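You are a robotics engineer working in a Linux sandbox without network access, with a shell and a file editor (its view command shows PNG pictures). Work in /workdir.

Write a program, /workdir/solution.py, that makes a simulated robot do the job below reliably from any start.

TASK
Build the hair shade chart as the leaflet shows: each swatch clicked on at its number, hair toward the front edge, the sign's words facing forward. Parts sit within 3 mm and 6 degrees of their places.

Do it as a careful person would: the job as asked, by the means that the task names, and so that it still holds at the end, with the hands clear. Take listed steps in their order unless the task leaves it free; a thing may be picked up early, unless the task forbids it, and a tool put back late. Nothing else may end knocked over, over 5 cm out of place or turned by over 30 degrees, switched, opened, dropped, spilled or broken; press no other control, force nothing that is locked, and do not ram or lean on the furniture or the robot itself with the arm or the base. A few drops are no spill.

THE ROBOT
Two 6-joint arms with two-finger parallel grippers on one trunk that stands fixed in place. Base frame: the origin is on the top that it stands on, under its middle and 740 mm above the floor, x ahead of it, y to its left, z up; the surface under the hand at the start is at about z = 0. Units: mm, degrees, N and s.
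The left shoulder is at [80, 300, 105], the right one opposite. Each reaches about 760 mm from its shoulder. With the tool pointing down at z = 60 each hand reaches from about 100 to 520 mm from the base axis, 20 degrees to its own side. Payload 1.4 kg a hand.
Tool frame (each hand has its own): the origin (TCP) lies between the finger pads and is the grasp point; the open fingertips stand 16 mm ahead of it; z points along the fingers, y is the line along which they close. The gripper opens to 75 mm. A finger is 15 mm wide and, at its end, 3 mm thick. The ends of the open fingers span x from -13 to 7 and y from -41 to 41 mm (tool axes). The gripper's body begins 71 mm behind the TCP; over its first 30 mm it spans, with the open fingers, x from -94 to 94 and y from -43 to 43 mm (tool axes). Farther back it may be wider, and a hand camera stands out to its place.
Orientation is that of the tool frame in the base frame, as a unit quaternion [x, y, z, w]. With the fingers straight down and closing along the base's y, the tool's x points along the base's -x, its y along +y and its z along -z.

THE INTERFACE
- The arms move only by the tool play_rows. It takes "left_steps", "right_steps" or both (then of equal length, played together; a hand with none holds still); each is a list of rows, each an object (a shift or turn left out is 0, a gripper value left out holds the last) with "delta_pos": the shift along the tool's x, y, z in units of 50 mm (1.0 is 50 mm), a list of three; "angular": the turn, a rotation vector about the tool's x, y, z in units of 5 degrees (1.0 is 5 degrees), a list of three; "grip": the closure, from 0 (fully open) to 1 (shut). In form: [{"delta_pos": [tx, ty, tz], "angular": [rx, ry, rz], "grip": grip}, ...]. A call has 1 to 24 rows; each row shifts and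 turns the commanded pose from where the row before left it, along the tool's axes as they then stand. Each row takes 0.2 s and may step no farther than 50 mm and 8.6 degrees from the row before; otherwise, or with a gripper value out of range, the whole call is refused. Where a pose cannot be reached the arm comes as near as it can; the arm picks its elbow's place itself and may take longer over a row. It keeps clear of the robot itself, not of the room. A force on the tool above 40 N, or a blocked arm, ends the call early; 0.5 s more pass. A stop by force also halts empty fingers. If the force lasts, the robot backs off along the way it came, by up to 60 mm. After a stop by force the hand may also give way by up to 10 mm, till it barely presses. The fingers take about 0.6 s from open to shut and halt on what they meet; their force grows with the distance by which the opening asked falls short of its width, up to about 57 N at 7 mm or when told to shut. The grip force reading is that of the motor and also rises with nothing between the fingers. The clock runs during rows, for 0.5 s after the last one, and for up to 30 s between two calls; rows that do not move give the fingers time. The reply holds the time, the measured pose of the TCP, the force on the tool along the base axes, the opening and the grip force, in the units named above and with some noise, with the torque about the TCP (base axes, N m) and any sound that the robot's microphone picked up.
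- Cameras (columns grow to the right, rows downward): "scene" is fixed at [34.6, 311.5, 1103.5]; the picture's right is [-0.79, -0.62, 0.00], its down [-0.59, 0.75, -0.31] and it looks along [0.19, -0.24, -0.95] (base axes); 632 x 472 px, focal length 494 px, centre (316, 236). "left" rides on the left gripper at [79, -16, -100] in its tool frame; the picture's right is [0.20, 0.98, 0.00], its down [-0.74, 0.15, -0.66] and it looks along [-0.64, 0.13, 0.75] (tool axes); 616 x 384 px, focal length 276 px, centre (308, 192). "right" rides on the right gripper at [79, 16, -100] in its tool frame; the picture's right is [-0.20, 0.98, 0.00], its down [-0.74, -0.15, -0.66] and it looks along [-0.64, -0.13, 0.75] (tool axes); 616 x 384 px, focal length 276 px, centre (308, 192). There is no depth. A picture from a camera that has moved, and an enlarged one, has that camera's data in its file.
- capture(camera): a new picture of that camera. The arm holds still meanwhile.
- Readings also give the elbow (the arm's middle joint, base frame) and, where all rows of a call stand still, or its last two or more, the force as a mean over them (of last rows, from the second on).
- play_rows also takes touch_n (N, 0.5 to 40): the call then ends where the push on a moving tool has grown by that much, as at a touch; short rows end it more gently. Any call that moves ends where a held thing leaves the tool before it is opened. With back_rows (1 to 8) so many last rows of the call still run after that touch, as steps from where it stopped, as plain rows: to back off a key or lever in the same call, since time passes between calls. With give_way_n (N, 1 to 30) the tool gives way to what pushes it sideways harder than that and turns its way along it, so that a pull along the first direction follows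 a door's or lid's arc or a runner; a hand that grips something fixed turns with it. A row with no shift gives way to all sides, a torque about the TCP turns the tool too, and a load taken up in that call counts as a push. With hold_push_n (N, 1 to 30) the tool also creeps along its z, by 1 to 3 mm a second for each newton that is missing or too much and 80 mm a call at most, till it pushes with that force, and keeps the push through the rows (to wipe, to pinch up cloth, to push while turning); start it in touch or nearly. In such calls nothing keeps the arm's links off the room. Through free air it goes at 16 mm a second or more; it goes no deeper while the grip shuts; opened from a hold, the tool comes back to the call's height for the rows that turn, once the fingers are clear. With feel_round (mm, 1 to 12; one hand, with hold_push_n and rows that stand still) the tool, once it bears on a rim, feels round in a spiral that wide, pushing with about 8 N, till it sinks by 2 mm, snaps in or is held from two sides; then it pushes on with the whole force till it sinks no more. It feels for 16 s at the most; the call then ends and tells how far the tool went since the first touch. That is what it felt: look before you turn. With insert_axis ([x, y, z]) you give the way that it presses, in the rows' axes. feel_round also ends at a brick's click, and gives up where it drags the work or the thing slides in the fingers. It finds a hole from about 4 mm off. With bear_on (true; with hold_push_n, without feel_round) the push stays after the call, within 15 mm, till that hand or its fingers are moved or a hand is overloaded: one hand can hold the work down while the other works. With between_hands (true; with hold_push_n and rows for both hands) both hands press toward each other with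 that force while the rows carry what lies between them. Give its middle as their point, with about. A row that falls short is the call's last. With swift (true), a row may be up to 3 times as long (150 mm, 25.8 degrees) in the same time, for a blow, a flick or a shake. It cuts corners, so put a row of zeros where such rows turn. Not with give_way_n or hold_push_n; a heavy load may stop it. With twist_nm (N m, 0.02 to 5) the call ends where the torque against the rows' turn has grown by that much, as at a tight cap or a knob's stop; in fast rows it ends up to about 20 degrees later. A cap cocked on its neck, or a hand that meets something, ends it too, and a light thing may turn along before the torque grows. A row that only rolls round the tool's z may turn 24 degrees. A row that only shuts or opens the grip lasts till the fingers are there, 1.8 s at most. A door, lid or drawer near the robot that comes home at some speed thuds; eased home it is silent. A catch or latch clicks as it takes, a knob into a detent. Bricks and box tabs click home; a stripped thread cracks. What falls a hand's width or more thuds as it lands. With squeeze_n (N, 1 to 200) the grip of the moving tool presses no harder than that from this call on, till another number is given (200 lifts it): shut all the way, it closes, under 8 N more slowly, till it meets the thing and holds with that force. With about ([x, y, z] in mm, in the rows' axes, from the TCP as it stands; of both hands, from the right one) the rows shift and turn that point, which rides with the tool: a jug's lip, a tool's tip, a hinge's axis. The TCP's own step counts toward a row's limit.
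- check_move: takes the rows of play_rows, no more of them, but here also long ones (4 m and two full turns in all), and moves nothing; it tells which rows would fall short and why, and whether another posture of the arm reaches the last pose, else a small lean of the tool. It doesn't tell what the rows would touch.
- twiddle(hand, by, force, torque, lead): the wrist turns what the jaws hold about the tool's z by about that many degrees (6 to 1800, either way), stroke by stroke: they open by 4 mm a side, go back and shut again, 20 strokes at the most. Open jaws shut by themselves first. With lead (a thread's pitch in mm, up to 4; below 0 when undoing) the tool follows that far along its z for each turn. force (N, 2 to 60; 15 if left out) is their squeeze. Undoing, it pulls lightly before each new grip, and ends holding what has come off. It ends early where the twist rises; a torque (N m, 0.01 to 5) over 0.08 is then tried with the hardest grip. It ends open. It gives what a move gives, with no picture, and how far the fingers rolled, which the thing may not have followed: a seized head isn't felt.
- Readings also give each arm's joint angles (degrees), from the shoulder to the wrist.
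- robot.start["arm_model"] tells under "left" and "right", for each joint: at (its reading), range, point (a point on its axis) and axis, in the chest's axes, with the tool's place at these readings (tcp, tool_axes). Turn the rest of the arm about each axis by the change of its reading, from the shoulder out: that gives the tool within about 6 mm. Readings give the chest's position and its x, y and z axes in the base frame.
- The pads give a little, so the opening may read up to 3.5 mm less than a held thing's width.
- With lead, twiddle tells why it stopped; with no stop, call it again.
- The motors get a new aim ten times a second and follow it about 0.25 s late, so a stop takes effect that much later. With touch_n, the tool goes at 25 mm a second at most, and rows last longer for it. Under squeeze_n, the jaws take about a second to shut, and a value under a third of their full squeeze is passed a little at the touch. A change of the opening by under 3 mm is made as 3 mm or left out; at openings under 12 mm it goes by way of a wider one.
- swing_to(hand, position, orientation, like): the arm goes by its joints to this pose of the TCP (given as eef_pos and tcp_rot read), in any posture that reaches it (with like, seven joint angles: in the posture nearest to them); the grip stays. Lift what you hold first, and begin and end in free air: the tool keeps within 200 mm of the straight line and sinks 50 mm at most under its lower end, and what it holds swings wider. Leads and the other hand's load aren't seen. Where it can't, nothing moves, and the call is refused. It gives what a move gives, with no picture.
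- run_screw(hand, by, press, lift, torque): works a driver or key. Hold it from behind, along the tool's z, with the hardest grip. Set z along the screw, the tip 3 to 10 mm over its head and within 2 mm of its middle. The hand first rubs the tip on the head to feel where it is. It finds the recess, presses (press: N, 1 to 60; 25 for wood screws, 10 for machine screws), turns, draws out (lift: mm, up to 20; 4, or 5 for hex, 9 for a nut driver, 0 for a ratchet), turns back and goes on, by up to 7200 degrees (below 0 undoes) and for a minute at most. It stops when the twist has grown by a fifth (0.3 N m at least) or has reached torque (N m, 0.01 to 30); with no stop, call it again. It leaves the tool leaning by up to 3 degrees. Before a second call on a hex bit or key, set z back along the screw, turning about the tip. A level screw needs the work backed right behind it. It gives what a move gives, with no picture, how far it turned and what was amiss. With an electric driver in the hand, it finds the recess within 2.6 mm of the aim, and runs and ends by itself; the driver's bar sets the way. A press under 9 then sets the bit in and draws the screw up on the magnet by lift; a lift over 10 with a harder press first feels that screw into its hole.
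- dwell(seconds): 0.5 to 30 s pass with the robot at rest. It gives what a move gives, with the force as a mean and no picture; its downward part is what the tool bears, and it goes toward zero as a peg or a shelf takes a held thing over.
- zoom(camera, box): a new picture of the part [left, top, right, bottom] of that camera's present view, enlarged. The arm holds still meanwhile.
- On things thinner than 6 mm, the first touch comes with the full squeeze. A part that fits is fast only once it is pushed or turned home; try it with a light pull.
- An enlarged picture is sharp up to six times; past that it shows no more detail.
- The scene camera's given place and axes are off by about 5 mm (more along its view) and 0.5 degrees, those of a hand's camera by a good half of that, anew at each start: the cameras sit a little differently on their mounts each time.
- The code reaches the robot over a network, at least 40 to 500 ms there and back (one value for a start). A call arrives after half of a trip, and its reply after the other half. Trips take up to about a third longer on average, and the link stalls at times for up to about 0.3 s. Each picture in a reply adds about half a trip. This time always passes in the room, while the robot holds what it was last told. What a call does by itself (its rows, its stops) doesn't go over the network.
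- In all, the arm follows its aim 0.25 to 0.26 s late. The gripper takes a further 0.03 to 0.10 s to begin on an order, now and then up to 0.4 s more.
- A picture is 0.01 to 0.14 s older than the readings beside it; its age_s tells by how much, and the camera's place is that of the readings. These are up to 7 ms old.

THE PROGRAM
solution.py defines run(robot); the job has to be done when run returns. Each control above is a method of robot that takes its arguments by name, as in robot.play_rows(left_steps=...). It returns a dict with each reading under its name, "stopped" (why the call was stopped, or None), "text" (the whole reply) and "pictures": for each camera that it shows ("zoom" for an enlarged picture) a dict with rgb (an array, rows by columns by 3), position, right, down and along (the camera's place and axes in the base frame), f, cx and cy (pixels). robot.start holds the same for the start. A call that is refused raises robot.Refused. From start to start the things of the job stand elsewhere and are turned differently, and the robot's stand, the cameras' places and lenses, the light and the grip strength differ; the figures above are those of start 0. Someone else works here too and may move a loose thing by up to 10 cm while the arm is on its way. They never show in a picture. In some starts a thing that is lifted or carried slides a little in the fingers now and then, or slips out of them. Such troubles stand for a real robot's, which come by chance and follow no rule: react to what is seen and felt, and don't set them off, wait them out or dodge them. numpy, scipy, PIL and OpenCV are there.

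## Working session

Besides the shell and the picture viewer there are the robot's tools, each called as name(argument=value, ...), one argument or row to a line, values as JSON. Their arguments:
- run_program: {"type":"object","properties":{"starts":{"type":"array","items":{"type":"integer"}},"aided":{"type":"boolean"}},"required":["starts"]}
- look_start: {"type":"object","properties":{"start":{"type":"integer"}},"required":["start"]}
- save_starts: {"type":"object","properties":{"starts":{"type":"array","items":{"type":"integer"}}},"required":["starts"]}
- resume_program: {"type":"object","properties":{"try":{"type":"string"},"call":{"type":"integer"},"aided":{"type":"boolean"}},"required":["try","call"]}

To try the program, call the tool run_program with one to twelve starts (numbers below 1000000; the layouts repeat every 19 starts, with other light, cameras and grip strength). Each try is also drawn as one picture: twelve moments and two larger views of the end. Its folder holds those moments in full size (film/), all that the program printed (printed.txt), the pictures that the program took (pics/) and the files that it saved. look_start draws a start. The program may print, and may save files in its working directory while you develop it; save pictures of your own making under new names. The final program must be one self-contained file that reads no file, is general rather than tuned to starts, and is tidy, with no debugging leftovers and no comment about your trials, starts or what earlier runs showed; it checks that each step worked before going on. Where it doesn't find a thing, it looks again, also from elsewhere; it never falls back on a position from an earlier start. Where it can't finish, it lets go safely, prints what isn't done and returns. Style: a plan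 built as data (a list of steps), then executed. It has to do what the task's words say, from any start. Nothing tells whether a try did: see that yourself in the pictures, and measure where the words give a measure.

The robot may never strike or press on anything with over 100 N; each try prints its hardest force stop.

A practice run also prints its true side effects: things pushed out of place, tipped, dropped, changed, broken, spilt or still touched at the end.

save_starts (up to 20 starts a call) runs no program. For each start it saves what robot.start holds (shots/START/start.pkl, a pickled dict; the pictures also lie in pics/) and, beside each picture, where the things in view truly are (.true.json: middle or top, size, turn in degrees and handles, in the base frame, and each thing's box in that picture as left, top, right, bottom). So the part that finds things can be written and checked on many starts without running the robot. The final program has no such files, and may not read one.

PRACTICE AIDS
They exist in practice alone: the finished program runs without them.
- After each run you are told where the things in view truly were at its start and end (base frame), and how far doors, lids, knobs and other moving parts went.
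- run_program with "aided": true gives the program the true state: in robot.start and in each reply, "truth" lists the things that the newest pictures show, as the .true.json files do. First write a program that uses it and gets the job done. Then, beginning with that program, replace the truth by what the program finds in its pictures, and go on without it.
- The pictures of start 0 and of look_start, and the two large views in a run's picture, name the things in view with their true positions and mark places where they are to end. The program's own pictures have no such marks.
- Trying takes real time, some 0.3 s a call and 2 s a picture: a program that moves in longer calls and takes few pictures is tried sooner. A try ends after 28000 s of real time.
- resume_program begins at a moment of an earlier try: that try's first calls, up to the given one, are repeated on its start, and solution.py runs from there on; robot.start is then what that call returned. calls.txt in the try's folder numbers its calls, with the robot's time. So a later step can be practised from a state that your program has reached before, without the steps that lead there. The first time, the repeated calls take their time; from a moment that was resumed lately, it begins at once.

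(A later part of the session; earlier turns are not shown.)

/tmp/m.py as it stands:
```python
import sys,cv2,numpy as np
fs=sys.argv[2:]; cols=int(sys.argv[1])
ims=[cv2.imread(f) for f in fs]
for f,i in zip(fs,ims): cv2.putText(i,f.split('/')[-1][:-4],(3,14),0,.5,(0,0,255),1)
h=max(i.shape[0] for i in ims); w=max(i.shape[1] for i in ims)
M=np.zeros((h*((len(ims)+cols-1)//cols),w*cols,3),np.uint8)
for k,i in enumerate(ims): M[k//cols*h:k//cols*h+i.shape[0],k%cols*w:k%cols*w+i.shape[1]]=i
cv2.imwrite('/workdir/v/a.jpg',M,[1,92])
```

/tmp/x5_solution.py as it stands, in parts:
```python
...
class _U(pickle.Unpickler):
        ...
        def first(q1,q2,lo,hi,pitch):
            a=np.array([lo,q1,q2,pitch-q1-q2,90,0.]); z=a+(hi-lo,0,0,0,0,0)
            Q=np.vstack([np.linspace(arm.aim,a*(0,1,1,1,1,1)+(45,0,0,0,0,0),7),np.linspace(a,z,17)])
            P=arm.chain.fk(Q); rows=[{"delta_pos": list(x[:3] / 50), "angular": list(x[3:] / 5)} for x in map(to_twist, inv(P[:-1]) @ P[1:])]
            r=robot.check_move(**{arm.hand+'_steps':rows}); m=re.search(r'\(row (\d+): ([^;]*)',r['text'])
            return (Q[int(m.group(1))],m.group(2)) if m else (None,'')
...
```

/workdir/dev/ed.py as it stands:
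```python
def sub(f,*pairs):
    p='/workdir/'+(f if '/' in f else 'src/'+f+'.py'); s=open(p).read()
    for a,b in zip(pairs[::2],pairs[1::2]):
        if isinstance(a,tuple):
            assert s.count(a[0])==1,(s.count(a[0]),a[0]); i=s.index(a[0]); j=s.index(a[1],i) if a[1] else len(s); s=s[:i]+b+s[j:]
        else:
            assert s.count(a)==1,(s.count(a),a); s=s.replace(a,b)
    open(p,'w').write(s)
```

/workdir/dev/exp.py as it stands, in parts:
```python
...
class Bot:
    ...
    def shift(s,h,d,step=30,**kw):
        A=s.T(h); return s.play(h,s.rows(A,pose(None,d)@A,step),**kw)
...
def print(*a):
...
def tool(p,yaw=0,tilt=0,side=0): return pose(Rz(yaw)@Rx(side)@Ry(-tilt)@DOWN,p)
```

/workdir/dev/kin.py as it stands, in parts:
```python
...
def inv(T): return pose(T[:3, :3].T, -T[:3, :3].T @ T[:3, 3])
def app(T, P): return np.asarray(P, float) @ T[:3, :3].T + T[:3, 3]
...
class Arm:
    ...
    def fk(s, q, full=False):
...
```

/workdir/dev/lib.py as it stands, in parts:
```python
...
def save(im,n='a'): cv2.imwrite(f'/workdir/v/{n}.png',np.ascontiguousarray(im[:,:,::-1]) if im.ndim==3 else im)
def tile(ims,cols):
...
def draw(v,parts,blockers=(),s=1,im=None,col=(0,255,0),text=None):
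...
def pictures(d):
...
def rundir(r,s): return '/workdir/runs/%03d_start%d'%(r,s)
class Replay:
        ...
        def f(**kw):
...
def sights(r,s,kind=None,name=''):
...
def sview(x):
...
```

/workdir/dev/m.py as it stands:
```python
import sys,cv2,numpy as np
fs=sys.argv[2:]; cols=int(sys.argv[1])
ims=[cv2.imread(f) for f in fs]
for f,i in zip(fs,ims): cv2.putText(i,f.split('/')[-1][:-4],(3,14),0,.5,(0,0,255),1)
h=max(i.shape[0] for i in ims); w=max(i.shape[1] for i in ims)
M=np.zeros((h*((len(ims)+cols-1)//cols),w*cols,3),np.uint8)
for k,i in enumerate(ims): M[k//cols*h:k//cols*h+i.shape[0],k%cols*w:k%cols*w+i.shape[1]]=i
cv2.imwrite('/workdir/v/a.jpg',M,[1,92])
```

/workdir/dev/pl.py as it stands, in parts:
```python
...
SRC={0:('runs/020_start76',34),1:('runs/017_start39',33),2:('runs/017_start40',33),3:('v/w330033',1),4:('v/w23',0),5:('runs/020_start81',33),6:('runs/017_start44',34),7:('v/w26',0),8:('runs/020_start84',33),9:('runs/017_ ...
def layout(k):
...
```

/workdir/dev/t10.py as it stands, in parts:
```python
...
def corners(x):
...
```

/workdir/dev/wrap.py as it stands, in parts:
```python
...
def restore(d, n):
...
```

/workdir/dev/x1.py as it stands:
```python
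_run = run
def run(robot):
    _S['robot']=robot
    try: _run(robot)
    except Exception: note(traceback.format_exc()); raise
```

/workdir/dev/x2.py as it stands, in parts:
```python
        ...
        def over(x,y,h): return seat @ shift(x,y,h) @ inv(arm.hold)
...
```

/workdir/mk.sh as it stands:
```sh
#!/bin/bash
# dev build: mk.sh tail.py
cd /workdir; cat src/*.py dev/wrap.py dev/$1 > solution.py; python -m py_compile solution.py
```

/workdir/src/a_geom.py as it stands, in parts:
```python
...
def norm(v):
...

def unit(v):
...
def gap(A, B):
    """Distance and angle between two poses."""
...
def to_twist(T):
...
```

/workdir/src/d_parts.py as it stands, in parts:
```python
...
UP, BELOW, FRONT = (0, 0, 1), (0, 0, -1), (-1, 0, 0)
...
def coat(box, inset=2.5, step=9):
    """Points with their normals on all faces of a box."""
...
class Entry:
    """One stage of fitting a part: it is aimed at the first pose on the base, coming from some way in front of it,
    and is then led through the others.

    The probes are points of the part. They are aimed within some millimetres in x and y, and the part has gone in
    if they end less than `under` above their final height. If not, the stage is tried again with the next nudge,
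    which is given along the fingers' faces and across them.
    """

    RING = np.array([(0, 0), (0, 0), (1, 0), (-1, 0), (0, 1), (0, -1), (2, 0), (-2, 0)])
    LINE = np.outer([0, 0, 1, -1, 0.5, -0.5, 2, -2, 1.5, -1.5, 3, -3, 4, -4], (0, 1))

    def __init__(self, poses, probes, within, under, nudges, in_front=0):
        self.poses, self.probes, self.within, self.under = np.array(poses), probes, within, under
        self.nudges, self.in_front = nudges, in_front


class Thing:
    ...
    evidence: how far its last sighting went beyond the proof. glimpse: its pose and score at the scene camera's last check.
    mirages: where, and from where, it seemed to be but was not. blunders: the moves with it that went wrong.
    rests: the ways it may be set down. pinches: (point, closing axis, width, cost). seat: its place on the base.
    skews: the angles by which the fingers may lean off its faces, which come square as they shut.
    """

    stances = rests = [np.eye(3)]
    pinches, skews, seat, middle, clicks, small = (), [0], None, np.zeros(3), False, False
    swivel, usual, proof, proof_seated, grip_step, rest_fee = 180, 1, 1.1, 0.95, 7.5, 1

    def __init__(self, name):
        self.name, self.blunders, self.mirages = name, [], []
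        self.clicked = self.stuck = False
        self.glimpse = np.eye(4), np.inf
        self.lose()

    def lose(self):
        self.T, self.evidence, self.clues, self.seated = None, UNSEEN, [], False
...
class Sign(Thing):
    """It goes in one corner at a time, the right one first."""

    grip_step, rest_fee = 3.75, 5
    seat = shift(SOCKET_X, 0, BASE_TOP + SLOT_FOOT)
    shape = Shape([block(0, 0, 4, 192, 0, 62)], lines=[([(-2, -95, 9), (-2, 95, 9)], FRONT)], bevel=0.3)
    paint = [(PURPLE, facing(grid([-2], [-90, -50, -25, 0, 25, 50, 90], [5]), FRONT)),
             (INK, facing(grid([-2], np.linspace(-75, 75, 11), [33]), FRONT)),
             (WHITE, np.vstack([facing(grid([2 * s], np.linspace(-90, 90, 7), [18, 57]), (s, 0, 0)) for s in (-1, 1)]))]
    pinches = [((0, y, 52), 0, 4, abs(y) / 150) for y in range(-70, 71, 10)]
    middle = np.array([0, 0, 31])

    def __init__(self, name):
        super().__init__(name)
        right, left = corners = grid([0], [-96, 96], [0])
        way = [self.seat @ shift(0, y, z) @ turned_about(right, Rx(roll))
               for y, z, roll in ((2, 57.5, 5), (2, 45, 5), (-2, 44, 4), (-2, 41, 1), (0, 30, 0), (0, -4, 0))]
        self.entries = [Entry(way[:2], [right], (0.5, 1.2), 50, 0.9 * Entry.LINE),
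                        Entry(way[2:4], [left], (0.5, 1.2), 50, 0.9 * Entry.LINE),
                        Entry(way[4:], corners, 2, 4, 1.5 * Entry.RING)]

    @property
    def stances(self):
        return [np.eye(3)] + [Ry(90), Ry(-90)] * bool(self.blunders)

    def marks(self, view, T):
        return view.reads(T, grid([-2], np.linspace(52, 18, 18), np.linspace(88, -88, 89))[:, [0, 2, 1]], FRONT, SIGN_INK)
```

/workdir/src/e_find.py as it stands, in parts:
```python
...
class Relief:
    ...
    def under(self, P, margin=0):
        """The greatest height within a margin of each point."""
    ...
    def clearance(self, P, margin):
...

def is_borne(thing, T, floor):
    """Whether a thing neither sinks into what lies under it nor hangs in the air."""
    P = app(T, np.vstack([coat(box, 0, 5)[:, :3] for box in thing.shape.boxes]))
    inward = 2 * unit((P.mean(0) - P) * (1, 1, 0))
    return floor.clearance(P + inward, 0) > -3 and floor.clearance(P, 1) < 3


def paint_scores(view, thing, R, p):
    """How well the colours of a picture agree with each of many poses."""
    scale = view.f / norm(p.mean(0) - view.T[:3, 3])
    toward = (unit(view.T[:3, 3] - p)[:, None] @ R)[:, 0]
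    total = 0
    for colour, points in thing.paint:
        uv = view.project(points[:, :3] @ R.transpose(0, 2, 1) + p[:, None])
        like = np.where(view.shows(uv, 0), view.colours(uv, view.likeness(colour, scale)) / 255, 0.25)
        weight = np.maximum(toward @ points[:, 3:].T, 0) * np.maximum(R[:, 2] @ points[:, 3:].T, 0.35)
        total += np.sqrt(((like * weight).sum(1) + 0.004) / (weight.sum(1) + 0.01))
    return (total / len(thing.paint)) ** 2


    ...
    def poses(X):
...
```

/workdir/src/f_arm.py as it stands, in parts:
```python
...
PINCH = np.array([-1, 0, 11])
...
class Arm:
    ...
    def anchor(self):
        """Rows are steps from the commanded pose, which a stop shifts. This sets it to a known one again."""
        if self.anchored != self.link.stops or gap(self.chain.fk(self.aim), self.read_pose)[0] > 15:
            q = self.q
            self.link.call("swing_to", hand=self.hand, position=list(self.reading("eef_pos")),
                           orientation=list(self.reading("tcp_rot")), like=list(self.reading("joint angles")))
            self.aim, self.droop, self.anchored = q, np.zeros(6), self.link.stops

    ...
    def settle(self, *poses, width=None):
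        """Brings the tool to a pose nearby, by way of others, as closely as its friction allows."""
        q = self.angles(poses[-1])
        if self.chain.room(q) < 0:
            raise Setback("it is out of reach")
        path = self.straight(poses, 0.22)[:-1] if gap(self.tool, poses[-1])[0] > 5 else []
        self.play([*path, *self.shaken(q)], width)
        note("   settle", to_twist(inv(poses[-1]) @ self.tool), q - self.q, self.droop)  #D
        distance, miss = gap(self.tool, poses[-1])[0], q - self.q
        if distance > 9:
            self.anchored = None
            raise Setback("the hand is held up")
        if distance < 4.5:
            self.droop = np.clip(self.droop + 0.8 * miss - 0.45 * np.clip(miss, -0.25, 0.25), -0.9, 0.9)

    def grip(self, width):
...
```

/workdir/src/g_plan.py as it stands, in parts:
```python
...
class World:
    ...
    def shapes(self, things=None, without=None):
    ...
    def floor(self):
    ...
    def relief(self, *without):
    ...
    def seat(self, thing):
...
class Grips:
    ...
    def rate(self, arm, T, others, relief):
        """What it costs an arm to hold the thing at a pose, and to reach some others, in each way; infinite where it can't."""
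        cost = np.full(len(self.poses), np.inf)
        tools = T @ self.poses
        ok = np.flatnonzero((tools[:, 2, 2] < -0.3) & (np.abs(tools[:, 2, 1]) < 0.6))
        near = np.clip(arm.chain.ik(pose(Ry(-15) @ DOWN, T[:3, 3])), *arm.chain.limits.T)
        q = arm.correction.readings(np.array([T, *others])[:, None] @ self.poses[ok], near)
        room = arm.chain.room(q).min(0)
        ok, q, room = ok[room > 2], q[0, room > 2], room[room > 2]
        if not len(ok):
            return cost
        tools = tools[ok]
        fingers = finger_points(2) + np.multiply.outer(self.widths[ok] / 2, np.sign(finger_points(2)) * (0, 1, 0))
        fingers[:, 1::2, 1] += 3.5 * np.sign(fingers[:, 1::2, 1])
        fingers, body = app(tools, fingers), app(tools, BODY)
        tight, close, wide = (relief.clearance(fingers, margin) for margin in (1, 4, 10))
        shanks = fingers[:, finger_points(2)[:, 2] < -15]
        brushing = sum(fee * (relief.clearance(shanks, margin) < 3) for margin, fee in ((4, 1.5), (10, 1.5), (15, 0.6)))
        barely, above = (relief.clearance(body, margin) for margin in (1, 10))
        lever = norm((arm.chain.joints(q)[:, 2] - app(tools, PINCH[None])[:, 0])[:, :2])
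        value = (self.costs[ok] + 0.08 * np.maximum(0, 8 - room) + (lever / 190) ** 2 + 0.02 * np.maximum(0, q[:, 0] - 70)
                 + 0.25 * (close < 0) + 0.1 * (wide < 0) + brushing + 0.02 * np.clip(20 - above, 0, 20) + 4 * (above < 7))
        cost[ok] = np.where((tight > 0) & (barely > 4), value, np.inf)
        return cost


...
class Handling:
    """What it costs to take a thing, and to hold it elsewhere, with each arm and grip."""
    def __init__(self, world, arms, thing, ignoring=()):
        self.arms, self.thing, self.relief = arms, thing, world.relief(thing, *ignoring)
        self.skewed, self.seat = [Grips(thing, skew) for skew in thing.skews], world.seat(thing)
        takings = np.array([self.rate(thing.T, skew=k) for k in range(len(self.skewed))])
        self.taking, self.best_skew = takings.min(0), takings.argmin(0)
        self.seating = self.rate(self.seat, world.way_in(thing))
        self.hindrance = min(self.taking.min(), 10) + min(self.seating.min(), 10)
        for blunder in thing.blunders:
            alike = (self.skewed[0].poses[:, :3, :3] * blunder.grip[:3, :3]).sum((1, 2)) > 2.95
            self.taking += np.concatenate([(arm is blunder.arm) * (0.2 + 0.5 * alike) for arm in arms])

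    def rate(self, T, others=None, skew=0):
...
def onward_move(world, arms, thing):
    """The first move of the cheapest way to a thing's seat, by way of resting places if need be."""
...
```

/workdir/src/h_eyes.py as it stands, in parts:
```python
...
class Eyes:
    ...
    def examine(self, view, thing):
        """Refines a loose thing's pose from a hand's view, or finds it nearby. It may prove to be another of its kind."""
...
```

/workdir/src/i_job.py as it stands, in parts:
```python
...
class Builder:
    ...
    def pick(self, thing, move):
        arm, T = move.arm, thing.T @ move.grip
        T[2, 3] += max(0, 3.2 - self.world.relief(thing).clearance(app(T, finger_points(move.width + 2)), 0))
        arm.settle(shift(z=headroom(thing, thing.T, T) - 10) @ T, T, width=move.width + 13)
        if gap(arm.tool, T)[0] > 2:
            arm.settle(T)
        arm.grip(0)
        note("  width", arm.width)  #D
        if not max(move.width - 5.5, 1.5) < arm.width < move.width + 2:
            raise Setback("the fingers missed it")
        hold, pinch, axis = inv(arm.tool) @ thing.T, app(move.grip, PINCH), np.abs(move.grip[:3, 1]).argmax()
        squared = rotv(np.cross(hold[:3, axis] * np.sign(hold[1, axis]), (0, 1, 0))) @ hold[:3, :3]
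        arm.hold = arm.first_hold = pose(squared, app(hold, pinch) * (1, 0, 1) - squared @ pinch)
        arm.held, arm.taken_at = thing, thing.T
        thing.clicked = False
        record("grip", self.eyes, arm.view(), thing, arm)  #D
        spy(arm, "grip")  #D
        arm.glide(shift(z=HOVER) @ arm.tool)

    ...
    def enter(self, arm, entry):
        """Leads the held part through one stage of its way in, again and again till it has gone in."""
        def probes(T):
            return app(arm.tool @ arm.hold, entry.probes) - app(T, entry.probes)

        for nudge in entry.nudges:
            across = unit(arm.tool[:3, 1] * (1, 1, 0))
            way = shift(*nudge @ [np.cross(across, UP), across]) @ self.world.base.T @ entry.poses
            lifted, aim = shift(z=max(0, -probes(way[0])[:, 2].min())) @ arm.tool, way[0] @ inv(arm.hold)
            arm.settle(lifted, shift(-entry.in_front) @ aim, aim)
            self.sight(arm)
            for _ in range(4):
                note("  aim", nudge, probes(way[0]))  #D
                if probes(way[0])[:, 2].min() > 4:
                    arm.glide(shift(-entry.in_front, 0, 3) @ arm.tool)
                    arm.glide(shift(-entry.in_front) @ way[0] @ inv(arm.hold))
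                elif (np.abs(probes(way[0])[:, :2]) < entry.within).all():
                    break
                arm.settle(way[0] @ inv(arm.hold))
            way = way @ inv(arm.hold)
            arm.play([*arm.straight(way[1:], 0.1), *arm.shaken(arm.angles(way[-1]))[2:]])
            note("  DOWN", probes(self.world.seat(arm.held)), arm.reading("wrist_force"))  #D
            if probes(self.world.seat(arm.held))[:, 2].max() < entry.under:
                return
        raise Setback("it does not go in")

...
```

```bash
cd /workdir && cat > dev/t1.py <<'EOF'
exec(open('/workdir/dev/lib.py').read())
d=rundir(22,93); E={n:e for n,c,e,f in pictures(d)}
CP=sorted(int(f[-8:-4]) for f in glob.glob(d+'/c0*.pkl'))
ims=[]
for x in sights(22,93,'lying','right post')[:4]:
    b=restore(d,max(n for n in CP if n<x['n'])); w=b.world; arm=b.arms[1]; b.link.state=E[x['n']]
    for t in w.things: t.T,t.seated=x['world'][t.name]
    t=w.parts[-2]; T0=t.T; v=sview(x); arm.fix=np.eye(4)
    print('---',x['n'],'camera vs prior',to_twist(inv(arm.tool)@v.T@inv(arm.mount)),'sign',w.parts[-1].T[:3,3],to_twist(w.parts[-1].T)[3:], 'leaflet',to_twist(w.leaflet.T))
    try: b.eyes.examine(v,t)
    except Setback as e: print(e)
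    print(app(t.T,t.middle),app(T0,t.middle),t.T[2,:3]); ims.append(draw(v,w.shapes([t]),w.shapes([w.parts[-1]]),s=2)[50:420,380:800])
    for z in (0,3,6):
        t.T=shift(z=z and 3)@t.T; print(z,Handling(w,b.arms,t).taking.min())
save(tile(ims,4))
EOF
python dev/t1.py 2>&1 | tail -40
```

```text
--- 492 camera vs prior [-2.17 -3.51  3.78  0.12 -0.37  0.67] sign [ 474.93 -237.36    5.9 ] [ 0.   -0.    0.39] leaflet [547.28  21.56   1.5   -0.58 -60.    -1.01]
  lying right post [ 0.98 -6.02 -1.69 -4.41 -0.3   3.13] [0.85 0.66 0.35]
  hunt right post [ 568.58 -293.49    8.23] 166 90 [0.78 0.9  0.35 0.25]
[ 533.58 -293.06    8.07] [ 533.65 -287.91   11.92] [-0.23 -0.97  0.  ]
0 inf
3 0.42869185348564387
6 0.39369589659699383
--- 510 camera vs prior [ 0.08  0.82  0.35 -0.01 -0.27  0.16] sign [ 474.93 -237.36    5.9 ] [ 0.   -0.    0.39] leaflet [547.28  21.56   1.5   -0.58 -60.    -1.01]
  lying right post [ 2.8  -3.03 -4.71  8.4  -1.49 -0.06] [0.88 0.86 0.35]
  hunt right post [ 502.59 -293.15    3.64] -80 89 [0.87 0.89 0.35 0.19]
[ 537.58 -293.53    4.19] [ 534.53 -290.8     9.  ] [-0.19 -0.98  0.02]
0 inf
3 inf
6 0.4267122847790682
--- 529 camera vs prior [-0.13 -0.16  0.66 -0.14 -0.15 -0.11] sign [ 474.93 -237.36    5.9 ] [ 0.   -0.    0.39] leaflet [547.28  21.56   1.5   -0.58 -60.    -1.01]
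  lying right post [ 0.97 -5.7  -1.18 -4.14 -0.16  3.32] [0.84 0.65 0.35]
  hunt right post [ 498.82 -292.57    7.81] 13 90 [0.76 0.89 0.35 0.22]
[ 533.82 -292.88    8.06] [ 533.65 -287.94   11.92] [-0.23 -0.97  0.01]
0 inf
3 0.4233314011211202
6 0.38806322452219
--- 548 camera vs prior [0.24 0.68 0.65 0.39 0.04 0.21] sign [ 474.93 -237.36    5.9 ] [ 0.   -0.    0.39] leaflet [547.28  21.56   1.5   -0.58 -60.    -1.01]
  lying right post [ 2.37 -3.19 -5.24  8.93 -1.77 -0.25] [0.89 0.88 0.35]
  hunt right post [ 502.06 -293.19    2.88] -80 89 [0.88 0.91 0.35 0.21]
[ 537.05 -293.7     3.75] [ 534.52 -290.8     9.  ] [-0.19 -0.98  0.02]
0 inf
3 inf
6 0.39475399942069245
```

View /workdir/v/a.png

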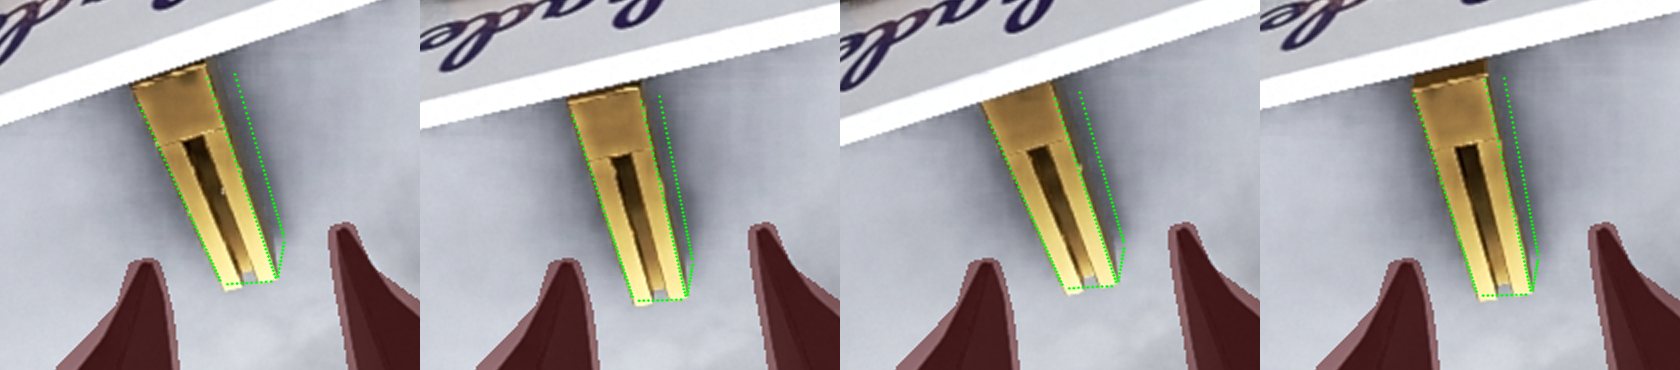

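```bash
cd /workdir && cat > /tmp/e.py <<'EOF'
exec(open('/workdir/dev/ed.py').read())
sub('e_find',('def is_borne','def paint_scores'),'''def is_borne(thing, T, floor):
    """Whether a thing neither sinks into what lies under it, nor hangs in the air, nor would tip over."""
    P = app(T, np.vstack([coat(box, 0, 5)[:, :3] for box in thing.shape.boxes]))
    inward, air = 2 * unit((P.mean(0) - P) * (1, 1, 0)), P[:, 2] - floor.under(P, 1)
    footing = cv2.convexHull(np.float32(P[air < max(air.min(), 0) + 1.5, :2]))
    steady = cv2.pointPolygonTest(footing, app(T, thing.middle)[:2].tolist(), True) > -3
    return steady and floor.clearance(P + inward, 0) > -2 and air.min() < 3


''')
sub('g_plan','''        takings = np.array([self.rate(thing.T, skew=k) for k in range(len(self.skewed))])
''','''        corners = app(thing.T, thing.shape.corners)
        unsunk = shift(z=max(0, self.relief.under(corners).min() - corners[:, 2].min())) @ thing.T
        takings = np.array([self.rate(unsunk, skew=k) for k in range(len(self.skewed))])
''',
'''        value = (self.costs[ok] + 0.08''','''        level_gaze = np.maximum(0, (tools @ arm.mount)[:, 2, 2] + 0.35)
        value = (self.costs[ok] + 1.5 * level_gaze + 0.08''')
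sub('f_arm','''            self.droop = np.clip(self.droop + 0.8 * miss - 0.45 * np.clip(miss, -0.25, 0.25), -0.9, 0.9)
''','''            self.droop = self.droop + 0.8 * miss - 0.45 * np.clip(miss, -0.25, 0.25)
        self.anchor()
''','''which a stop shifts. This sets it to a known one again."""
        if self.anchored != self.link.stops or gap(self.chain.fk(self.aim), self.read_pose)[0] > 15:''','''which a stop shifts and which slowly drifts. This sets it to a known one again."""
        adrift = gap(self.chain.fk(self.aim), self.read_pose)[0] > 15 or np.abs(self.droop).max() > 1.3
        if adrift or self.anchored != self.link.stops:''')
EOF
python /tmp/e.py; python dev/t1.py 2>&1 | grep -v "^[36] " | cut -c1-150; grep -h "settle" runs/022_start9[124]/out.txt | python -c "
import sys,re,numpy as np
for l in sys.stdin:
    a=[np.array([float(x) for x in g.split()]) for g in re.findall(r'\[(.*?)\]',l)]
    if np.linalg.norm(a[0][:3])>4.2: print(l.strip())"
```

```text
--- 492 camera vs prior [-2.17 -3.51  3.78  0.12 -0.37  0.67] sign [ 474.93 -237.36    5.9 ] [ 0.   -0.    0.39] leaflet [547.28  21.56   1.5   -0.58 
  lying right post [ 0.98 -6.02 -1.69 -4.41 -0.3   3.13] [0.85 0.66 0.35]
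  hunt right post [ 571.24 -294.3     5.75] 167 89 [0.84 0.89 0.35 0.15]
[ 536.26 -293.65    6.46] [ 533.65 -287.91   11.92] [-0.2  -0.98 -0.02]
0 0.5036446659331416
--- 510 camera vs prior [ 0.08  0.82  0.35 -0.01 -0.27  0.16] sign [ 474.93 -237.36    5.9 ] [ 0.   -0.    0.39] leaflet [547.28  21.56   1.5   -0.58 
  lying right post [ 2.8  -3.03 -4.71  8.4  -1.49 -0.06] [0.88 0.86 0.35]
  hunt right post [ 502.59 -293.15    3.64] -80 89 [0.87 0.89 0.35 0.19]
[ 537.58 -293.53    4.19] [ 534.53 -290.8     9.  ] [-0.19 -0.98  0.02]
0 0.41630557571721843
--- 529 camera vs prior [-0.13 -0.16  0.66 -0.14 -0.15 -0.11] sign [ 474.93 -237.36    5.9 ] [ 0.   -0.    0.39] leaflet [547.28  21.56   1.5   -0.58 
  lying right post [ 0.97 -5.7  -1.18 -4.14 -0.16  3.32] [0.84 0.65 0.35]
  hunt right post [ 498.82 -292.57    7.81] 13 90 [0.76 0.89 0.35 0.07]
[ 533.82 -292.88    8.06] [ 533.65 -287.94   11.92] [-0.23 -0.97  0.01]
0 0.4234485996235491
--- 548 camera vs prior [0.24 0.68 0.65 0.39 0.04 0.21] sign [ 474.93 -237.36    5.9 ] [ 0.   -0.    0.39] leaflet [547.28  21.56   1.5   -0.58 -60.  
  lying right post [ 2.37 -3.19 -5.24  8.93 -1.77 -0.25] [0.89 0.88 0.35]
  hunt right post [ 502.06 -293.19    2.88] -80 89 [0.88 0.91 0.35 0.21]
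[ 537.05 -293.7     3.75] [ 534.52 -290.8     9.  ] [-0.19 -0.98  0.02]
0 0.3742091207713591
55 153    settle [ 1.88 0.14 3.81 0.2 0.18 -0.11] [ 0.09 -0.27 -0.48 0.45 -0.01 0.04] [-0.04 0.02 -0.23 0.14 0.03 -0.03]
186 436    settle [ 2.2 -0.03 3.94 0.3 0.26 -0.19] [-0.16 -0.01 -0.94 0.55 -0.09 -0. ] [ 0. -0.03 0.21 -0.13 -0.05 -0.06]
542 1201    settle [ 4.48 0.72 2.2 -0.23 0.39 0.54] [ 0.09 0.28 -1.41 0.54 -0.12 -0.11] [-0.03 -0.06 -0. 0.13 -0.01 -0.05]
545 1206    settle [ 4.86 1.32 2.9 -0.35 0.79 0.52] [-0.06 -0.07 -0.79 -0.06 -0.44 -0.01] [-0.03 -0.06 -0. 0.13 -0.01 -0.05]
546 1209    settle [ 3.56 0.58 3.6 -0.45 0.54 0.46] [-0.08 -0.56 0.08 -0.33 -0.18 -0.04] [-0.03 -0.06 -0. 0.13 -0.01 -0.05]
547 1212    settle [ 3.88 1.01 2.46 -0.27 0.72 0.48] [-0.08 -0.18 -0.39 -0.2 -0.43 -0.08] [-0.03 -0.06 -0. 0.13 -0.01 -0.05]
530 948    settle [ 1.31 2.08 3.72 -0.51 0.33 -0.1 ] [-0.15 -0.23 -0.49 0.11 -0.08 0.12] [ 0.13 -0.03 0.07 -0.07 0.1 0.07]
567 1007    settle [-2.29 -1. 3.4 0.22 -0.64 0.28] [-0.13 0.04 -0.7 0.19 -0.51 -0.22] [ 0.01 -0.03 -0.05 0.03 0.03 0.02]
555 1212    settle [ 4.13 1.02 2.79 -0.17 0.57 0.76] [-0.09 -0.15 -0.58 0.11 -0.35 -0.41] [ 0.03 0.03 -0.02 -0.02 0.01 0.08]
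558 1217    settle [ 3.15 1.35 3.18 -0.24 0.64 0.52] [-0.22 -0.3 -0.18 -0.17 -0.43 -0.23] [ 0.03 0.03 -0.02 -0.02 0.01 0.08]
```

```bash
cd /workdir && cat > /tmp/e.py <<'EOF'
exec(open('/workdir/dev/ed.py').read())
sub('f_arm','''        if distance < 4.5:
''','''        if distance < 4.5 or self.tool[2, 3] < poses[-1][2, 3] - distance / 2:
''')
sub('d_parts','''the stage is tried again with the next nudge,
    which is given along the fingers' faces and across them.
''','''the stage is tried again, shifted by the next nudge.
''','''    LINE = np.outer([0, 0, 1, -1, 0.5, -0.5, 2, -2, 1.5, -1.5, 3, -3, 4, -4], (0, 1))
''','',
'''    pinches = [((0, y, 52), 0, 4, abs(y) / 150) for y in range(-70, 71, 10)]''','''    pinches = [((0, y, 52), 0, 4, abs(y + 45) / 60) for y in range(-60, 61, 15)]''',
'''    """It goes in one corner at a time, the right one first."""

    grip_step, rest_fee = 3.75, 5''','''    """It goes in one corner at a time, the right one first. Once out of its holder, it is only put back in front of it."""

    grip_step, rest_fee, put_back = 3.75, 5, shift(-34)''',
'''for y, z, roll in ((2, 57.5, 5), (2, 45, 5), (-2, 44, 4), (-2, 41, 1), (0, 30, 0), (0, -4, 0))]
        self.entries = [Entry(way[:2], [right], (0.5, 1.2), 50, 0.9 * Entry.LINE),
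                        Entry(way[2:4], [left], (0.5, 1.2), 50, 0.9 * Entry.LINE),''','''for y, z, roll in ((2.5, 57.5, 5), (2.5, 44, 5), (-2, 44, 4), (-2, 41, 1), (0, 30, 0), (0, -4, 0))]
        nudges = np.c_[0.9 * np.array([0, 0, 1, -1, 0.5, -0.5, 2, -2, 0, 1.5, -1.5, 3, -3, 0]), [0, 0.7, 1, 1, 2, 2, 1, 1, 3.5, 3, 3, 2, 2, 6]]
        self.entries = [Entry(way[:2], [right], (0.5, 1.2), 50, nudges),
                        Entry(way[2:4], [left], (0.5, 2), 50, nudges * (1, -1)),''',
'''    swivel, usual, proof, proof_seated, grip_step, rest_fee = 180, 1, 1.1, 0.95, 7.5, 1
''','''    swivel, usual, proof, proof_seated, grip_step, rest_fee, put_back = 180, 1, 1.1, 0.95, 7.5, 1, np.eye(4)
''')
sub('i_job','''            across = unit(arm.tool[:3, 1] * (1, 1, 0))
            way = shift(*nudge @ [np.cross(across, UP), across]) @ self.world.base.T @ entry.poses
''','''            way = self.world.base.T @ shift(*nudge) @ entry.poses
''','arm.held, arm.taken_at = thing, thing.T','arm.held, arm.taken_at = thing, thing.T @ thing.put_back')
EOF
python /tmp/e.py; cat > dev/t2.py <<'EOF'
import sys; sys.argv=['x']; __name__='x'
exec(open('/workdir/dev/pl.py').read())
for s in SRC:
    b=layout(s); w=b.world; t=w.parts[-1]
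    for p in w.parts[:-1]: p.T=w.seat(p); p.seated=True
    m=onward_move(w,b.arms,t); print(s,w.seat(t)[:2,3],m.arm.hand,round(m.cost,2),m.final,m.grip[:3,2],app(m.grip,PINCH))
EOF
python dev/t2.py; python dev/m.py 2 runs/022_start90/s0595_survey.jpg runs/022_start91/s0645_survey.jpg
```

```text
0 [468.84  73.12] right 1.5 True [ 0.    0.38 -0.92] [  0. -45.  52.]
1 [469.39 124.88] right 1.93 True [ 0.    0.71 -0.71] [  0. -45.  52.]
2 [465.31  67.25] right 0.64 True [ 0.    0.5  -0.87] [  0. -45.  52.]
3 [471.34  75.93] right 1.33 True [ 0.    0.61 -0.79] [  0. -45.  52.]
4 [474.54  76.81] right 1.52 True [ 0.    0.61 -0.79] [  0. -45.  52.]
5 [468.02  54.16] right 1.07 True [ 0.    0.56 -0.83] [  0. -45.  52.]
6 [472.99  60.25] right 1.18 True [ 0.    0.61 -0.79] [  0. -45.  52.]
7 [481.38  81.17] right 1.53 True [ 0.    0.66 -0.75] [  0. -45.  52.]
8 [470.26  41.56] right 1.05 True [ 0.    0.56 -0.83] [  0. -45.  52.]
9 [422.7  101.64] right 0.35 True [ 0.    0.5  -0.87] [  0. -45.  52.]
10 [474.92  48.52] right 0.92 True [ 0.    0.61 -0.79] [  0. -45.  52.]
11 [444.93  43.59] right 0.77 True [ 0.    0.56 -0.83] [  0. -45.  52.]
12 [474.23  14.37] right 1.29 True [ 0.    0.32 -0.95] [  0. -45.  52.]
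13 [453.34  15.53] right 0.46 True [ 0.    0.26 -0.97] [  0. -45.  52.]
14 [474.97  13.39] right 0.31 True [ 0.    0.5  -0.87] [  0. -45.  52.]
16 [454.7   15.91] right 0.45 True [ 0.    0.44 -0.9 ] [  0. -45.  52.]
17 [472.28  54.65] right 0.59 True [ 0.    0.5  -0.87] [  0. -45.  52.]
18 [477.63  69.86] right 1.02 True [ 0.    0.56 -0.83] [  0. -45.  52.]
```

View /workdir/v/a.jpg

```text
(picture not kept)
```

```bash
cd /workdir && sed -i 's|abs(y + 45) / 60) for y in range(-60, 61, 15)|abs(abs(y) - 45) / 60) for y in range(-60, 61, 15)|' src/d_parts.py && python dev/t2.py | awk '{print $1,$(NF-1)}' | tr '\n' ' ' && sed -i '/record("grip"/d' src/i_job.py && ./mk.sh x1.py && cp -r src keep/src_023
```

```text
0 -45. 1 -45. 2 -45. 3 -45. 4 -45. 5 -45. 6 -45. 7 -45. 8 -45. 9 -45. 10 -45. 11 -45. 12 -45. 13 -45. 14 -45. 16 -45. 17 -45. 18 -45. 
```

run_program(
  starts=[101,102,105,106,112,60],
)

```text
start 101: the program ran to its end; ended at 1383 s after 612 calls; force stops 0; side effects: none; picture: runs/023_start101/film.png
truly, at the start (base frame, mm): chart base middle [343.0, 55.0, 15.0], turned -88.0 degrees; sign post middle [445.0, -198.0, 41.0], turned -20.0 degrees; sign post middle [297.0, -335.0, 41.0], turned -43.0 degrees; chart sign middle [475.0, -243.0, 37.0], turned -89.0 degrees; fashion shade strip middle [337.0, 391.0, 16.0], turned -89.0 degrees; natural shade strip middle [229.0, 389.0, 16.0], turned -89.0 degrees; warm shade strip middle [486.0, 462.0, 17.0], turned -78.0 degrees; hair swatch middle [305.0, -298.0, 14.0], turned -89.0 degrees; hair swatch middle [390.0, -243.0, 14.0], turned -89.0 degrees; hair swatch middle [217.0, -194.0, 14.0], turned -89.0 degrees; hair swatch middle [301.0, -139.0, 14.0], turned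 -89.0 degrees; hair swatch middle [387.0, -137.0, 14.0], turned -89.0 degrees; hair swatch middle [219.0, -300.0, 14.0], turned -89.0 degrees; hair swatch middle [303.0, -192.0, 14.0], turned -89.0 degrees; hair swatch middle [304.0, -245.0, 14.0], turned -89.0 degrees; hair swatch middle [218.0, -247.0, 14.0], turned -89.0 degrees
truly, at the end (base frame, mm): chart base middle [343.0, 55.0, 15.0], turned -88.0 degrees; sign post middle [474.0, -42.0, 51.0], turned 92.0 degrees; sign post middle [468.0, 158.0, 51.0], turned -89.0 degrees; chart sign middle [471.0, 58.0, 63.0], turned -88.0 degrees; fashion shade strip middle [239.0, 53.0, 26.0], turned -88.0 degrees; natural shade strip middle [407.0, 57.0, 26.0], turned -89.0 degrees; warm shade strip middle [322.0, 55.0, 26.0], turned -89.0 degrees; hair swatch middle [398.0, 134.0, 29.0], turned -88.0 degrees; hair swatch middle [399.0, 82.0, 29.0], turned -89.0 degrees; hair swatch middle [400.0, 30.0, 29.0], turned -89.0 degrees; hair swatch middle [401.0, -21.0, 29.0], turned -90.0 degrees; hair swatch middle [313.0, 132.0, 29.0], turned -89.0 degrees; hair swatch middle [315.0, 80.0, 29.0], turned -88.0 degrees; hair swatch middle [316.0, 28.0, 29.0], turned -87.0 degrees; hair swatch middle [317.0, -23.0, 29.0], turned -89.0 degrees; hair swatch middle [229.0, 131.0, 29.0], turned -89.0 degrees
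Setback: it is out of reach
Setback: it is not where it seemed to be
Setback: it does not go in
The shade chart is built.

start 102: the program ran to its end; ended at 1563 s after 796 calls; force stops 0; side effects: none; picture: runs/023_start102/film.png
truly, at the start (base frame, mm): chart base middle [348.0, 92.0, 15.0], turned -91.0 degrees; sign post middle [331.0, -414.0, 9.0], turned -77.0 degrees; sign post middle [314.0, -337.0, 41.0], turned 12.0 degrees; chart sign middle [470.0, -240.0, 37.0], turned -90.0 degrees; fashion shade strip middle [335.0, 380.0, 16.0], turned -90.0 degrees; natural shade strip middle [227.0, 380.0, 16.0], turned -90.0 degrees; warm shade strip middle [443.0, 380.0, 16.0], turned -90.0 degrees; hair swatch middle [299.0, -291.0, 14.0], turned -90.0 degrees; hair swatch middle [385.0, -238.0, 14.0], turned -90.0 degrees; hair swatch middle [213.0, -185.0, 14.0], turned -90.0 degrees; hair swatch middle [299.0, -132.0, 14.0], turned -90.0 degrees; hair swatch middle [379.0, -129.0, 14.0], turned -2.0 degrees; hair swatch middle [221.0, -302.0, 14.0], turned 12.0 degrees; hair swatch middle [299.0, -185.0, 14.0], turned -90.0 degrees; hair swatch middle [287.0, -230.0, 14.0], turned -104.0 degrees; hair swatch middle [213.0, -238.0, 14.0], turned -90.0 degrees
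truly, at the end (base frame, mm): chart base middle [348.0, 92.0, 15.0], turned -91.0 degrees; sign post middle [474.0, -11.0, 51.0], turned 89.0 degrees; sign post middle [478.0, 189.0, 51.0], turned -91.0 degrees; chart sign middle [401.0, -239.0, 8.0], turned -89.0 degrees; fashion shade strip middle [243.0, 93.0, 26.0], turned -91.0 degrees; natural shade strip middle [413.0, 91.0, 26.0], turned -91.0 degrees; warm shade strip middle [328.0, 92.0, 26.0], turned -91.0 degrees; hair swatch middle [407.0, 169.0, 29.0], turned -91.0 degrees; hair swatch middle [406.0, 117.0, 29.0], turned -92.0 degrees; hair swatch middle [405.0, 65.0, 29.0], turned -93.0 degrees; hair swatch middle [404.0, 13.0, 29.0], turned -92.0 degrees; hair swatch middle [322.0, 170.0, 29.0], turned -91.0 degrees; hair swatch middle [321.0, 118.0, 29.0], turned -90.0 degrees; hair swatch middle [320.0, 66.0, 29.0], turned -91.0 degrees; hair swatch middle [320.0, 15.0, 29.0], turned -92.0 degrees; hair swatch middle [238.0, 171.0, 29.0], turned -90.0 degrees
Setback: the hand is held up
Setback: no hand can take it
Setback: no hand can take it
Setback: no hand can take it
Setback: no hand can take it
Setback: no hand can take it
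Setback: no hand can take it
Setback: no hand can take it
Not done: sign

start 105: the program ran to its end; ended at 1242 s after 631 calls; force stops 1, the hardest at 40 N; side effects: none; picture: runs/023_start105/film.png
truly, at the start (base frame, mm): chart base middle [355.0, 52.0, 15.0], turned -90.0 degrees; sign post middle [480.0, -422.0, 9.0], turned -138.0 degrees; sign post middle [297.0, -339.0, 41.0], turned -136.0 degrees; chart sign middle [470.0, -240.0, 37.0], turned -90.0 degrees; fashion shade strip middle [336.0, 373.0, 16.0], turned -90.0 degrees; natural shade strip middle [228.0, 373.0, 16.0], turned -90.0 degrees; warm shade strip middle [471.0, 428.0, 16.0], turned -85.0 degrees; hair swatch middle [299.0, -291.0, 14.0], turned -90.0 degrees; hair swatch middle [385.0, -238.0, 14.0], turned -90.0 degrees; hair swatch middle [213.0, -185.0, 14.0], turned -90.0 degrees; hair swatch middle [299.0, -132.0, 14.0], turned -90.0 degrees; hair swatch middle [385.0, -132.0, 14.0], turned -90.0 degrees; hair swatch middle [213.0, -291.0, 14.0], turned -90.0 degrees; hair swatch middle [299.0, -185.0, 14.0], turned -90.0 degrees; hair swatch middle [299.0, -238.0, 14.0], turned -90.0 degrees; hair swatch middle [213.0, -238.0, 14.0], turned -90.0 degrees
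truly, at the end (base frame, mm): chart base middle [355.0, 52.0, 15.0], turned -90.0 degrees; sign post middle [483.0, -49.0, 51.0], turned 89.0 degrees; sign post middle [483.0, 151.0, 51.0], turned -92.0 degrees; chart sign middle [483.0, 52.0, 63.0], turned -90.0 degrees; fashion shade strip middle [251.0, 52.0, 26.0], turned -90.0 degrees; natural shade strip middle [418.0, 51.0, 26.0], turned -90.0 degrees; warm shade strip middle [335.0, 51.0, 26.0], turned -90.0 degrees; hair swatch middle [412.0, 129.0, 29.0], turned -90.0 degrees; hair swatch middle [411.0, 78.0, 29.0], turned -93.0 degrees; hair swatch middle [411.0, 26.0, 29.0], turned -91.0 degrees; hair swatch middle [411.0, -26.0, 29.0], turned -92.0 degrees; hair swatch middle [328.0, 130.0, 29.0], turned -93.0 degrees; hair swatch middle [328.0, 78.0, 29.0], turned -90.0 degrees; hair swatch middle [328.0, 26.0, 29.0], turned -91.0 degrees; hair swatch middle [328.0, -27.0, 29.0], turned -88.0 degrees; hair swatch middle [244.0, 130.0, 29.0], turned -90.0 degrees
Setback: the hand is held up
Setback: stopped in row 21 (right hand): the force on the tool passed its limit at 40 N (the readings are from after the stop); the commanded pose is now the measured one
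Setback: stopped in row 6 (right hand): the held thing left the tool; the commanded pose is now the measured one
Setback: stopped in row 5 (right hand): the held thing left the tool; the commanded pose is now the measured one
The shade chart is built.

start 106: the program ran to its end; ended at 1091 s after 494 calls; force stops 0; side effects: none; picture: runs/023_start106/film.png
truly, at the start (base frame, mm): chart base middle [337.0, 48.0, 15.0], turned -88.0 degrees; sign post middle [229.0, -407.0, 35.0], turned -68.0 degrees; sign post middle [427.0, -363.0, 41.0], turned 7.0 degrees; chart sign middle [470.0, -240.0, 37.0], turned -90.0 degrees; fashion shade strip middle [335.0, 380.0, 16.0], turned -90.0 degrees; natural shade strip middle [227.0, 380.0, 16.0], turned -90.0 degrees; warm shade strip middle [443.0, 380.0, 16.0], turned -90.0 degrees; hair swatch middle [299.0, -291.0, 14.0], turned -90.0 degrees; hair swatch middle [385.0, -238.0, 14.0], turned -90.0 degrees; hair swatch middle [213.0, -185.0, 14.0], turned -90.0 degrees; hair swatch middle [299.0, -132.0, 14.0], turned -90.0 degrees; hair swatch middle [385.0, -132.0, 14.0], turned -90.0 degrees; hair swatch middle [217.0, -295.0, 14.0], turned -10.0 degrees; hair swatch middle [299.0, -185.0, 14.0], turned -90.0 degrees; hair swatch middle [299.0, -238.0, 14.0], turned -90.0 degrees; hair swatch middle [213.0, -238.0, 14.0], turned -90.0 degrees
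truly, at the end (base frame, mm): chart base middle [337.0, 48.0, 15.0], turned -88.0 degrees; sign post middle [461.0, 152.0, 51.0], turned -89.0 degrees; sign post middle [468.0, -48.0, 51.0], turned 92.0 degrees; chart sign middle [465.0, 52.0, 63.0], turned -88.0 degrees; fashion shade strip middle [233.0, 45.0, 26.0], turned -88.0 degrees; natural shade strip middle [400.0, 51.0, 26.0], turned -88.0 degrees; warm shade strip middle [317.0, 48.0, 26.0], turned -88.0 degrees; hair swatch middle [390.0, 129.0, 29.0], turned -89.0 degrees; hair swatch middle [392.0, 77.0, 29.0], turned -89.0 degrees; hair swatch middle [394.0, 25.0, 29.0], turned -88.0 degrees; hair swatch middle [396.0, -27.0, 29.0], turned -88.0 degrees; hair swatch middle [309.0, 74.0, 29.0], turned -89.0 degrees; hair swatch middle [310.0, 22.0, 29.0], turned -89.0 degrees; hair swatch middle [312.0, -30.0, 29.0], turned -89.0 degrees; hair swatch middle [222.0, 122.0, 29.0], turned -88.0 degrees; hair swatch middle [225.0, 70.0, 29.0], turned -88.0 degrees
The shade chart is built.

start 112: the program ran to its end; ended at 1154 s after 535 calls; force stops 0; side effects: none; picture: runs/023_start112/film.png
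truly, at the start (base frame, mm): chart base middle [339.0, 67.0, 15.0], turned -94.0 degrees; sign post middle [530.0, -294.0, 9.0], turned -1.0 degrees; sign post middle [375.0, -428.0, 9.0], turned -104.0 degrees; chart sign middle [470.0, -240.0, 37.0], turned -90.0 degrees; fashion shade strip middle [335.0, 380.0, 16.0], turned -90.0 degrees; natural shade strip middle [227.0, 380.0, 16.0], turned -90.0 degrees; warm shade strip middle [443.0, 380.0, 16.0], turned -90.0 degrees; hair swatch middle [299.0, -291.0, 14.0], turned -90.0 degrees; hair swatch middle [385.0, -238.0, 14.0], turned -90.0 degrees; hair swatch middle [213.0, -185.0, 14.0], turned -90.0 degrees; hair swatch middle [299.0, -132.0, 14.0], turned -90.0 degrees; hair swatch middle [385.0, -132.0, 14.0], turned -90.0 degrees; hair swatch middle [213.0, -291.0, 14.0], turned -90.0 degrees; hair swatch middle [299.0, -185.0, 14.0], turned -90.0 degrees; hair swatch middle [297.0, -242.0, 14.0], turned 71.0 degrees; hair swatch middle [213.0, -238.0, 14.0], turned -90.0 degrees
truly, at the end (base frame, mm): chart base middle [339.0, 67.0, 15.0], turned -94.0 degrees; sign post middle [460.0, -42.0, 51.0], turned 86.0 degrees; sign post middle [473.0, 158.0, 51.0], turned -95.0 degrees; chart sign middle [466.0, 58.0, 63.0], turned -93.0 degrees; fashion shade strip middle [235.0, 73.0, 26.0], turned -94.0 degrees; natural shade strip middle [403.0, 63.0, 26.0], turned -94.0 degrees; warm shade strip middle [319.0, 68.0, 26.0], turned -93.0 degrees; hair swatch middle [401.0, 141.0, 29.0], turned -93.0 degrees; hair swatch middle [397.0, 89.0, 29.0], turned -94.0 degrees; hair swatch middle [394.0, 37.0, 29.0], turned -93.0 degrees; hair swatch middle [390.0, -14.0, 29.0], turned -94.0 degrees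; hair swatch middle [316.0, 147.0, 29.0], turned -94.0 degrees; hair swatch middle [313.0, 95.0, 29.0], turned -94.0 degrees; hair swatch middle [310.0, 43.0, 29.0], turned -93.0 degrees; hair swatch middle [307.0, -9.0, 29.0], turned -94.0 degrees; hair swatch middle [233.0, 151.0, 29.0], turned -94.0 degrees
Setback: it is not where it seemed to be
The shade chart is built.

start 60: the program ran to its end; ended at 1629 s after 702 calls; force stops 0; side effects: none; picture: runs/023_start60/film.png
truly, at the start (base frame, mm): chart base middle [341.0, 93.0, 15.0], turned -91.0 degrees; sign post middle [378.0, -404.0, 35.0], turned 65.0 degrees; sign post middle [431.0, -414.0, 35.0], turned 96.0 degrees; chart sign middle [470.0, -240.0, 37.0], turned -90.0 degrees; fashion shade strip middle [335.0, 380.0, 16.0], turned -90.0 degrees; natural shade strip middle [227.0, 380.0, 16.0], turned -90.0 degrees; warm shade strip middle [517.0, 445.0, 15.0], turned 120.0 degrees; hair swatch middle [299.0, -291.0, 14.0], turned -90.0 degrees; hair swatch middle [385.0, -238.0, 14.0], turned -90.0 degrees; hair swatch middle [385.0, -132.0, 14.0], turned -90.0 degrees; hair swatch middle [213.0, -291.0, 14.0], turned -90.0 degrees; hair swatch middle [299.0, -185.0, 14.0], turned -90.0 degrees; hair swatch middle [299.0, -238.0, 14.0], turned -90.0 degrees; hair swatch middle [213.0, -238.0, 14.0], turned -90.0 degrees; hair swatch middle [385.0, -291.0, 14.0], turned -90.0 degrees; hair swatch middle [213.0, -132.0, 14.0], turned -90.0 degrees
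truly, at the end (base frame, mm): chart base middle [341.0, 93.0, 15.0], turned -91.0 degrees; sign post middle [467.0, -9.0, 51.0], turned 89.0 degrees; sign post middle [470.0, 191.0, 51.0], turned -92.0 degrees; chart sign middle [468.0, 90.0, 63.0], turned -91.0 degrees; fashion shade strip middle [237.0, 94.0, 26.0], turned -91.0 degrees; natural shade strip middle [404.0, 92.0, 26.0], turned -91.0 degrees; warm shade strip middle [321.0, 93.0, 26.0], turned -91.0 degrees; hair swatch middle [398.0, 170.0, 29.0], turned -92.0 degrees; hair swatch middle [398.0, 118.0, 29.0], turned -91.0 degrees; hair swatch middle [397.0, 66.0, 29.0], turned -91.0 degrees; hair swatch middle [396.0, 14.0, 29.0], turned -91.0 degrees; hair swatch middle [315.0, 171.0, 29.0], turned -91.0 degrees; hair swatch middle [314.0, 120.0, 29.0], turned -91.0 degrees; hair swatch middle [313.0, 67.0, 29.0], turned -91.0 degrees; hair swatch middle [312.0, 16.0, 29.0], turned -92.0 degrees; hair swatch middle [231.0, 171.0, 29.0], turned -90.0 degrees
Setback: stopped in row 7 (left hand): the held thing left the tool; the commanded pose is now the measured one
Setback: it is not where it seemed to be
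Setback: stopped in row 5 (left hand): the held thing left the tool; the commanded pose is now the measured one
Setback: stopped in row 22 (right hand): the held thing left the tool; the commanded pose is now the measured one
Setback: it does not go in
The shade chart is built.
```

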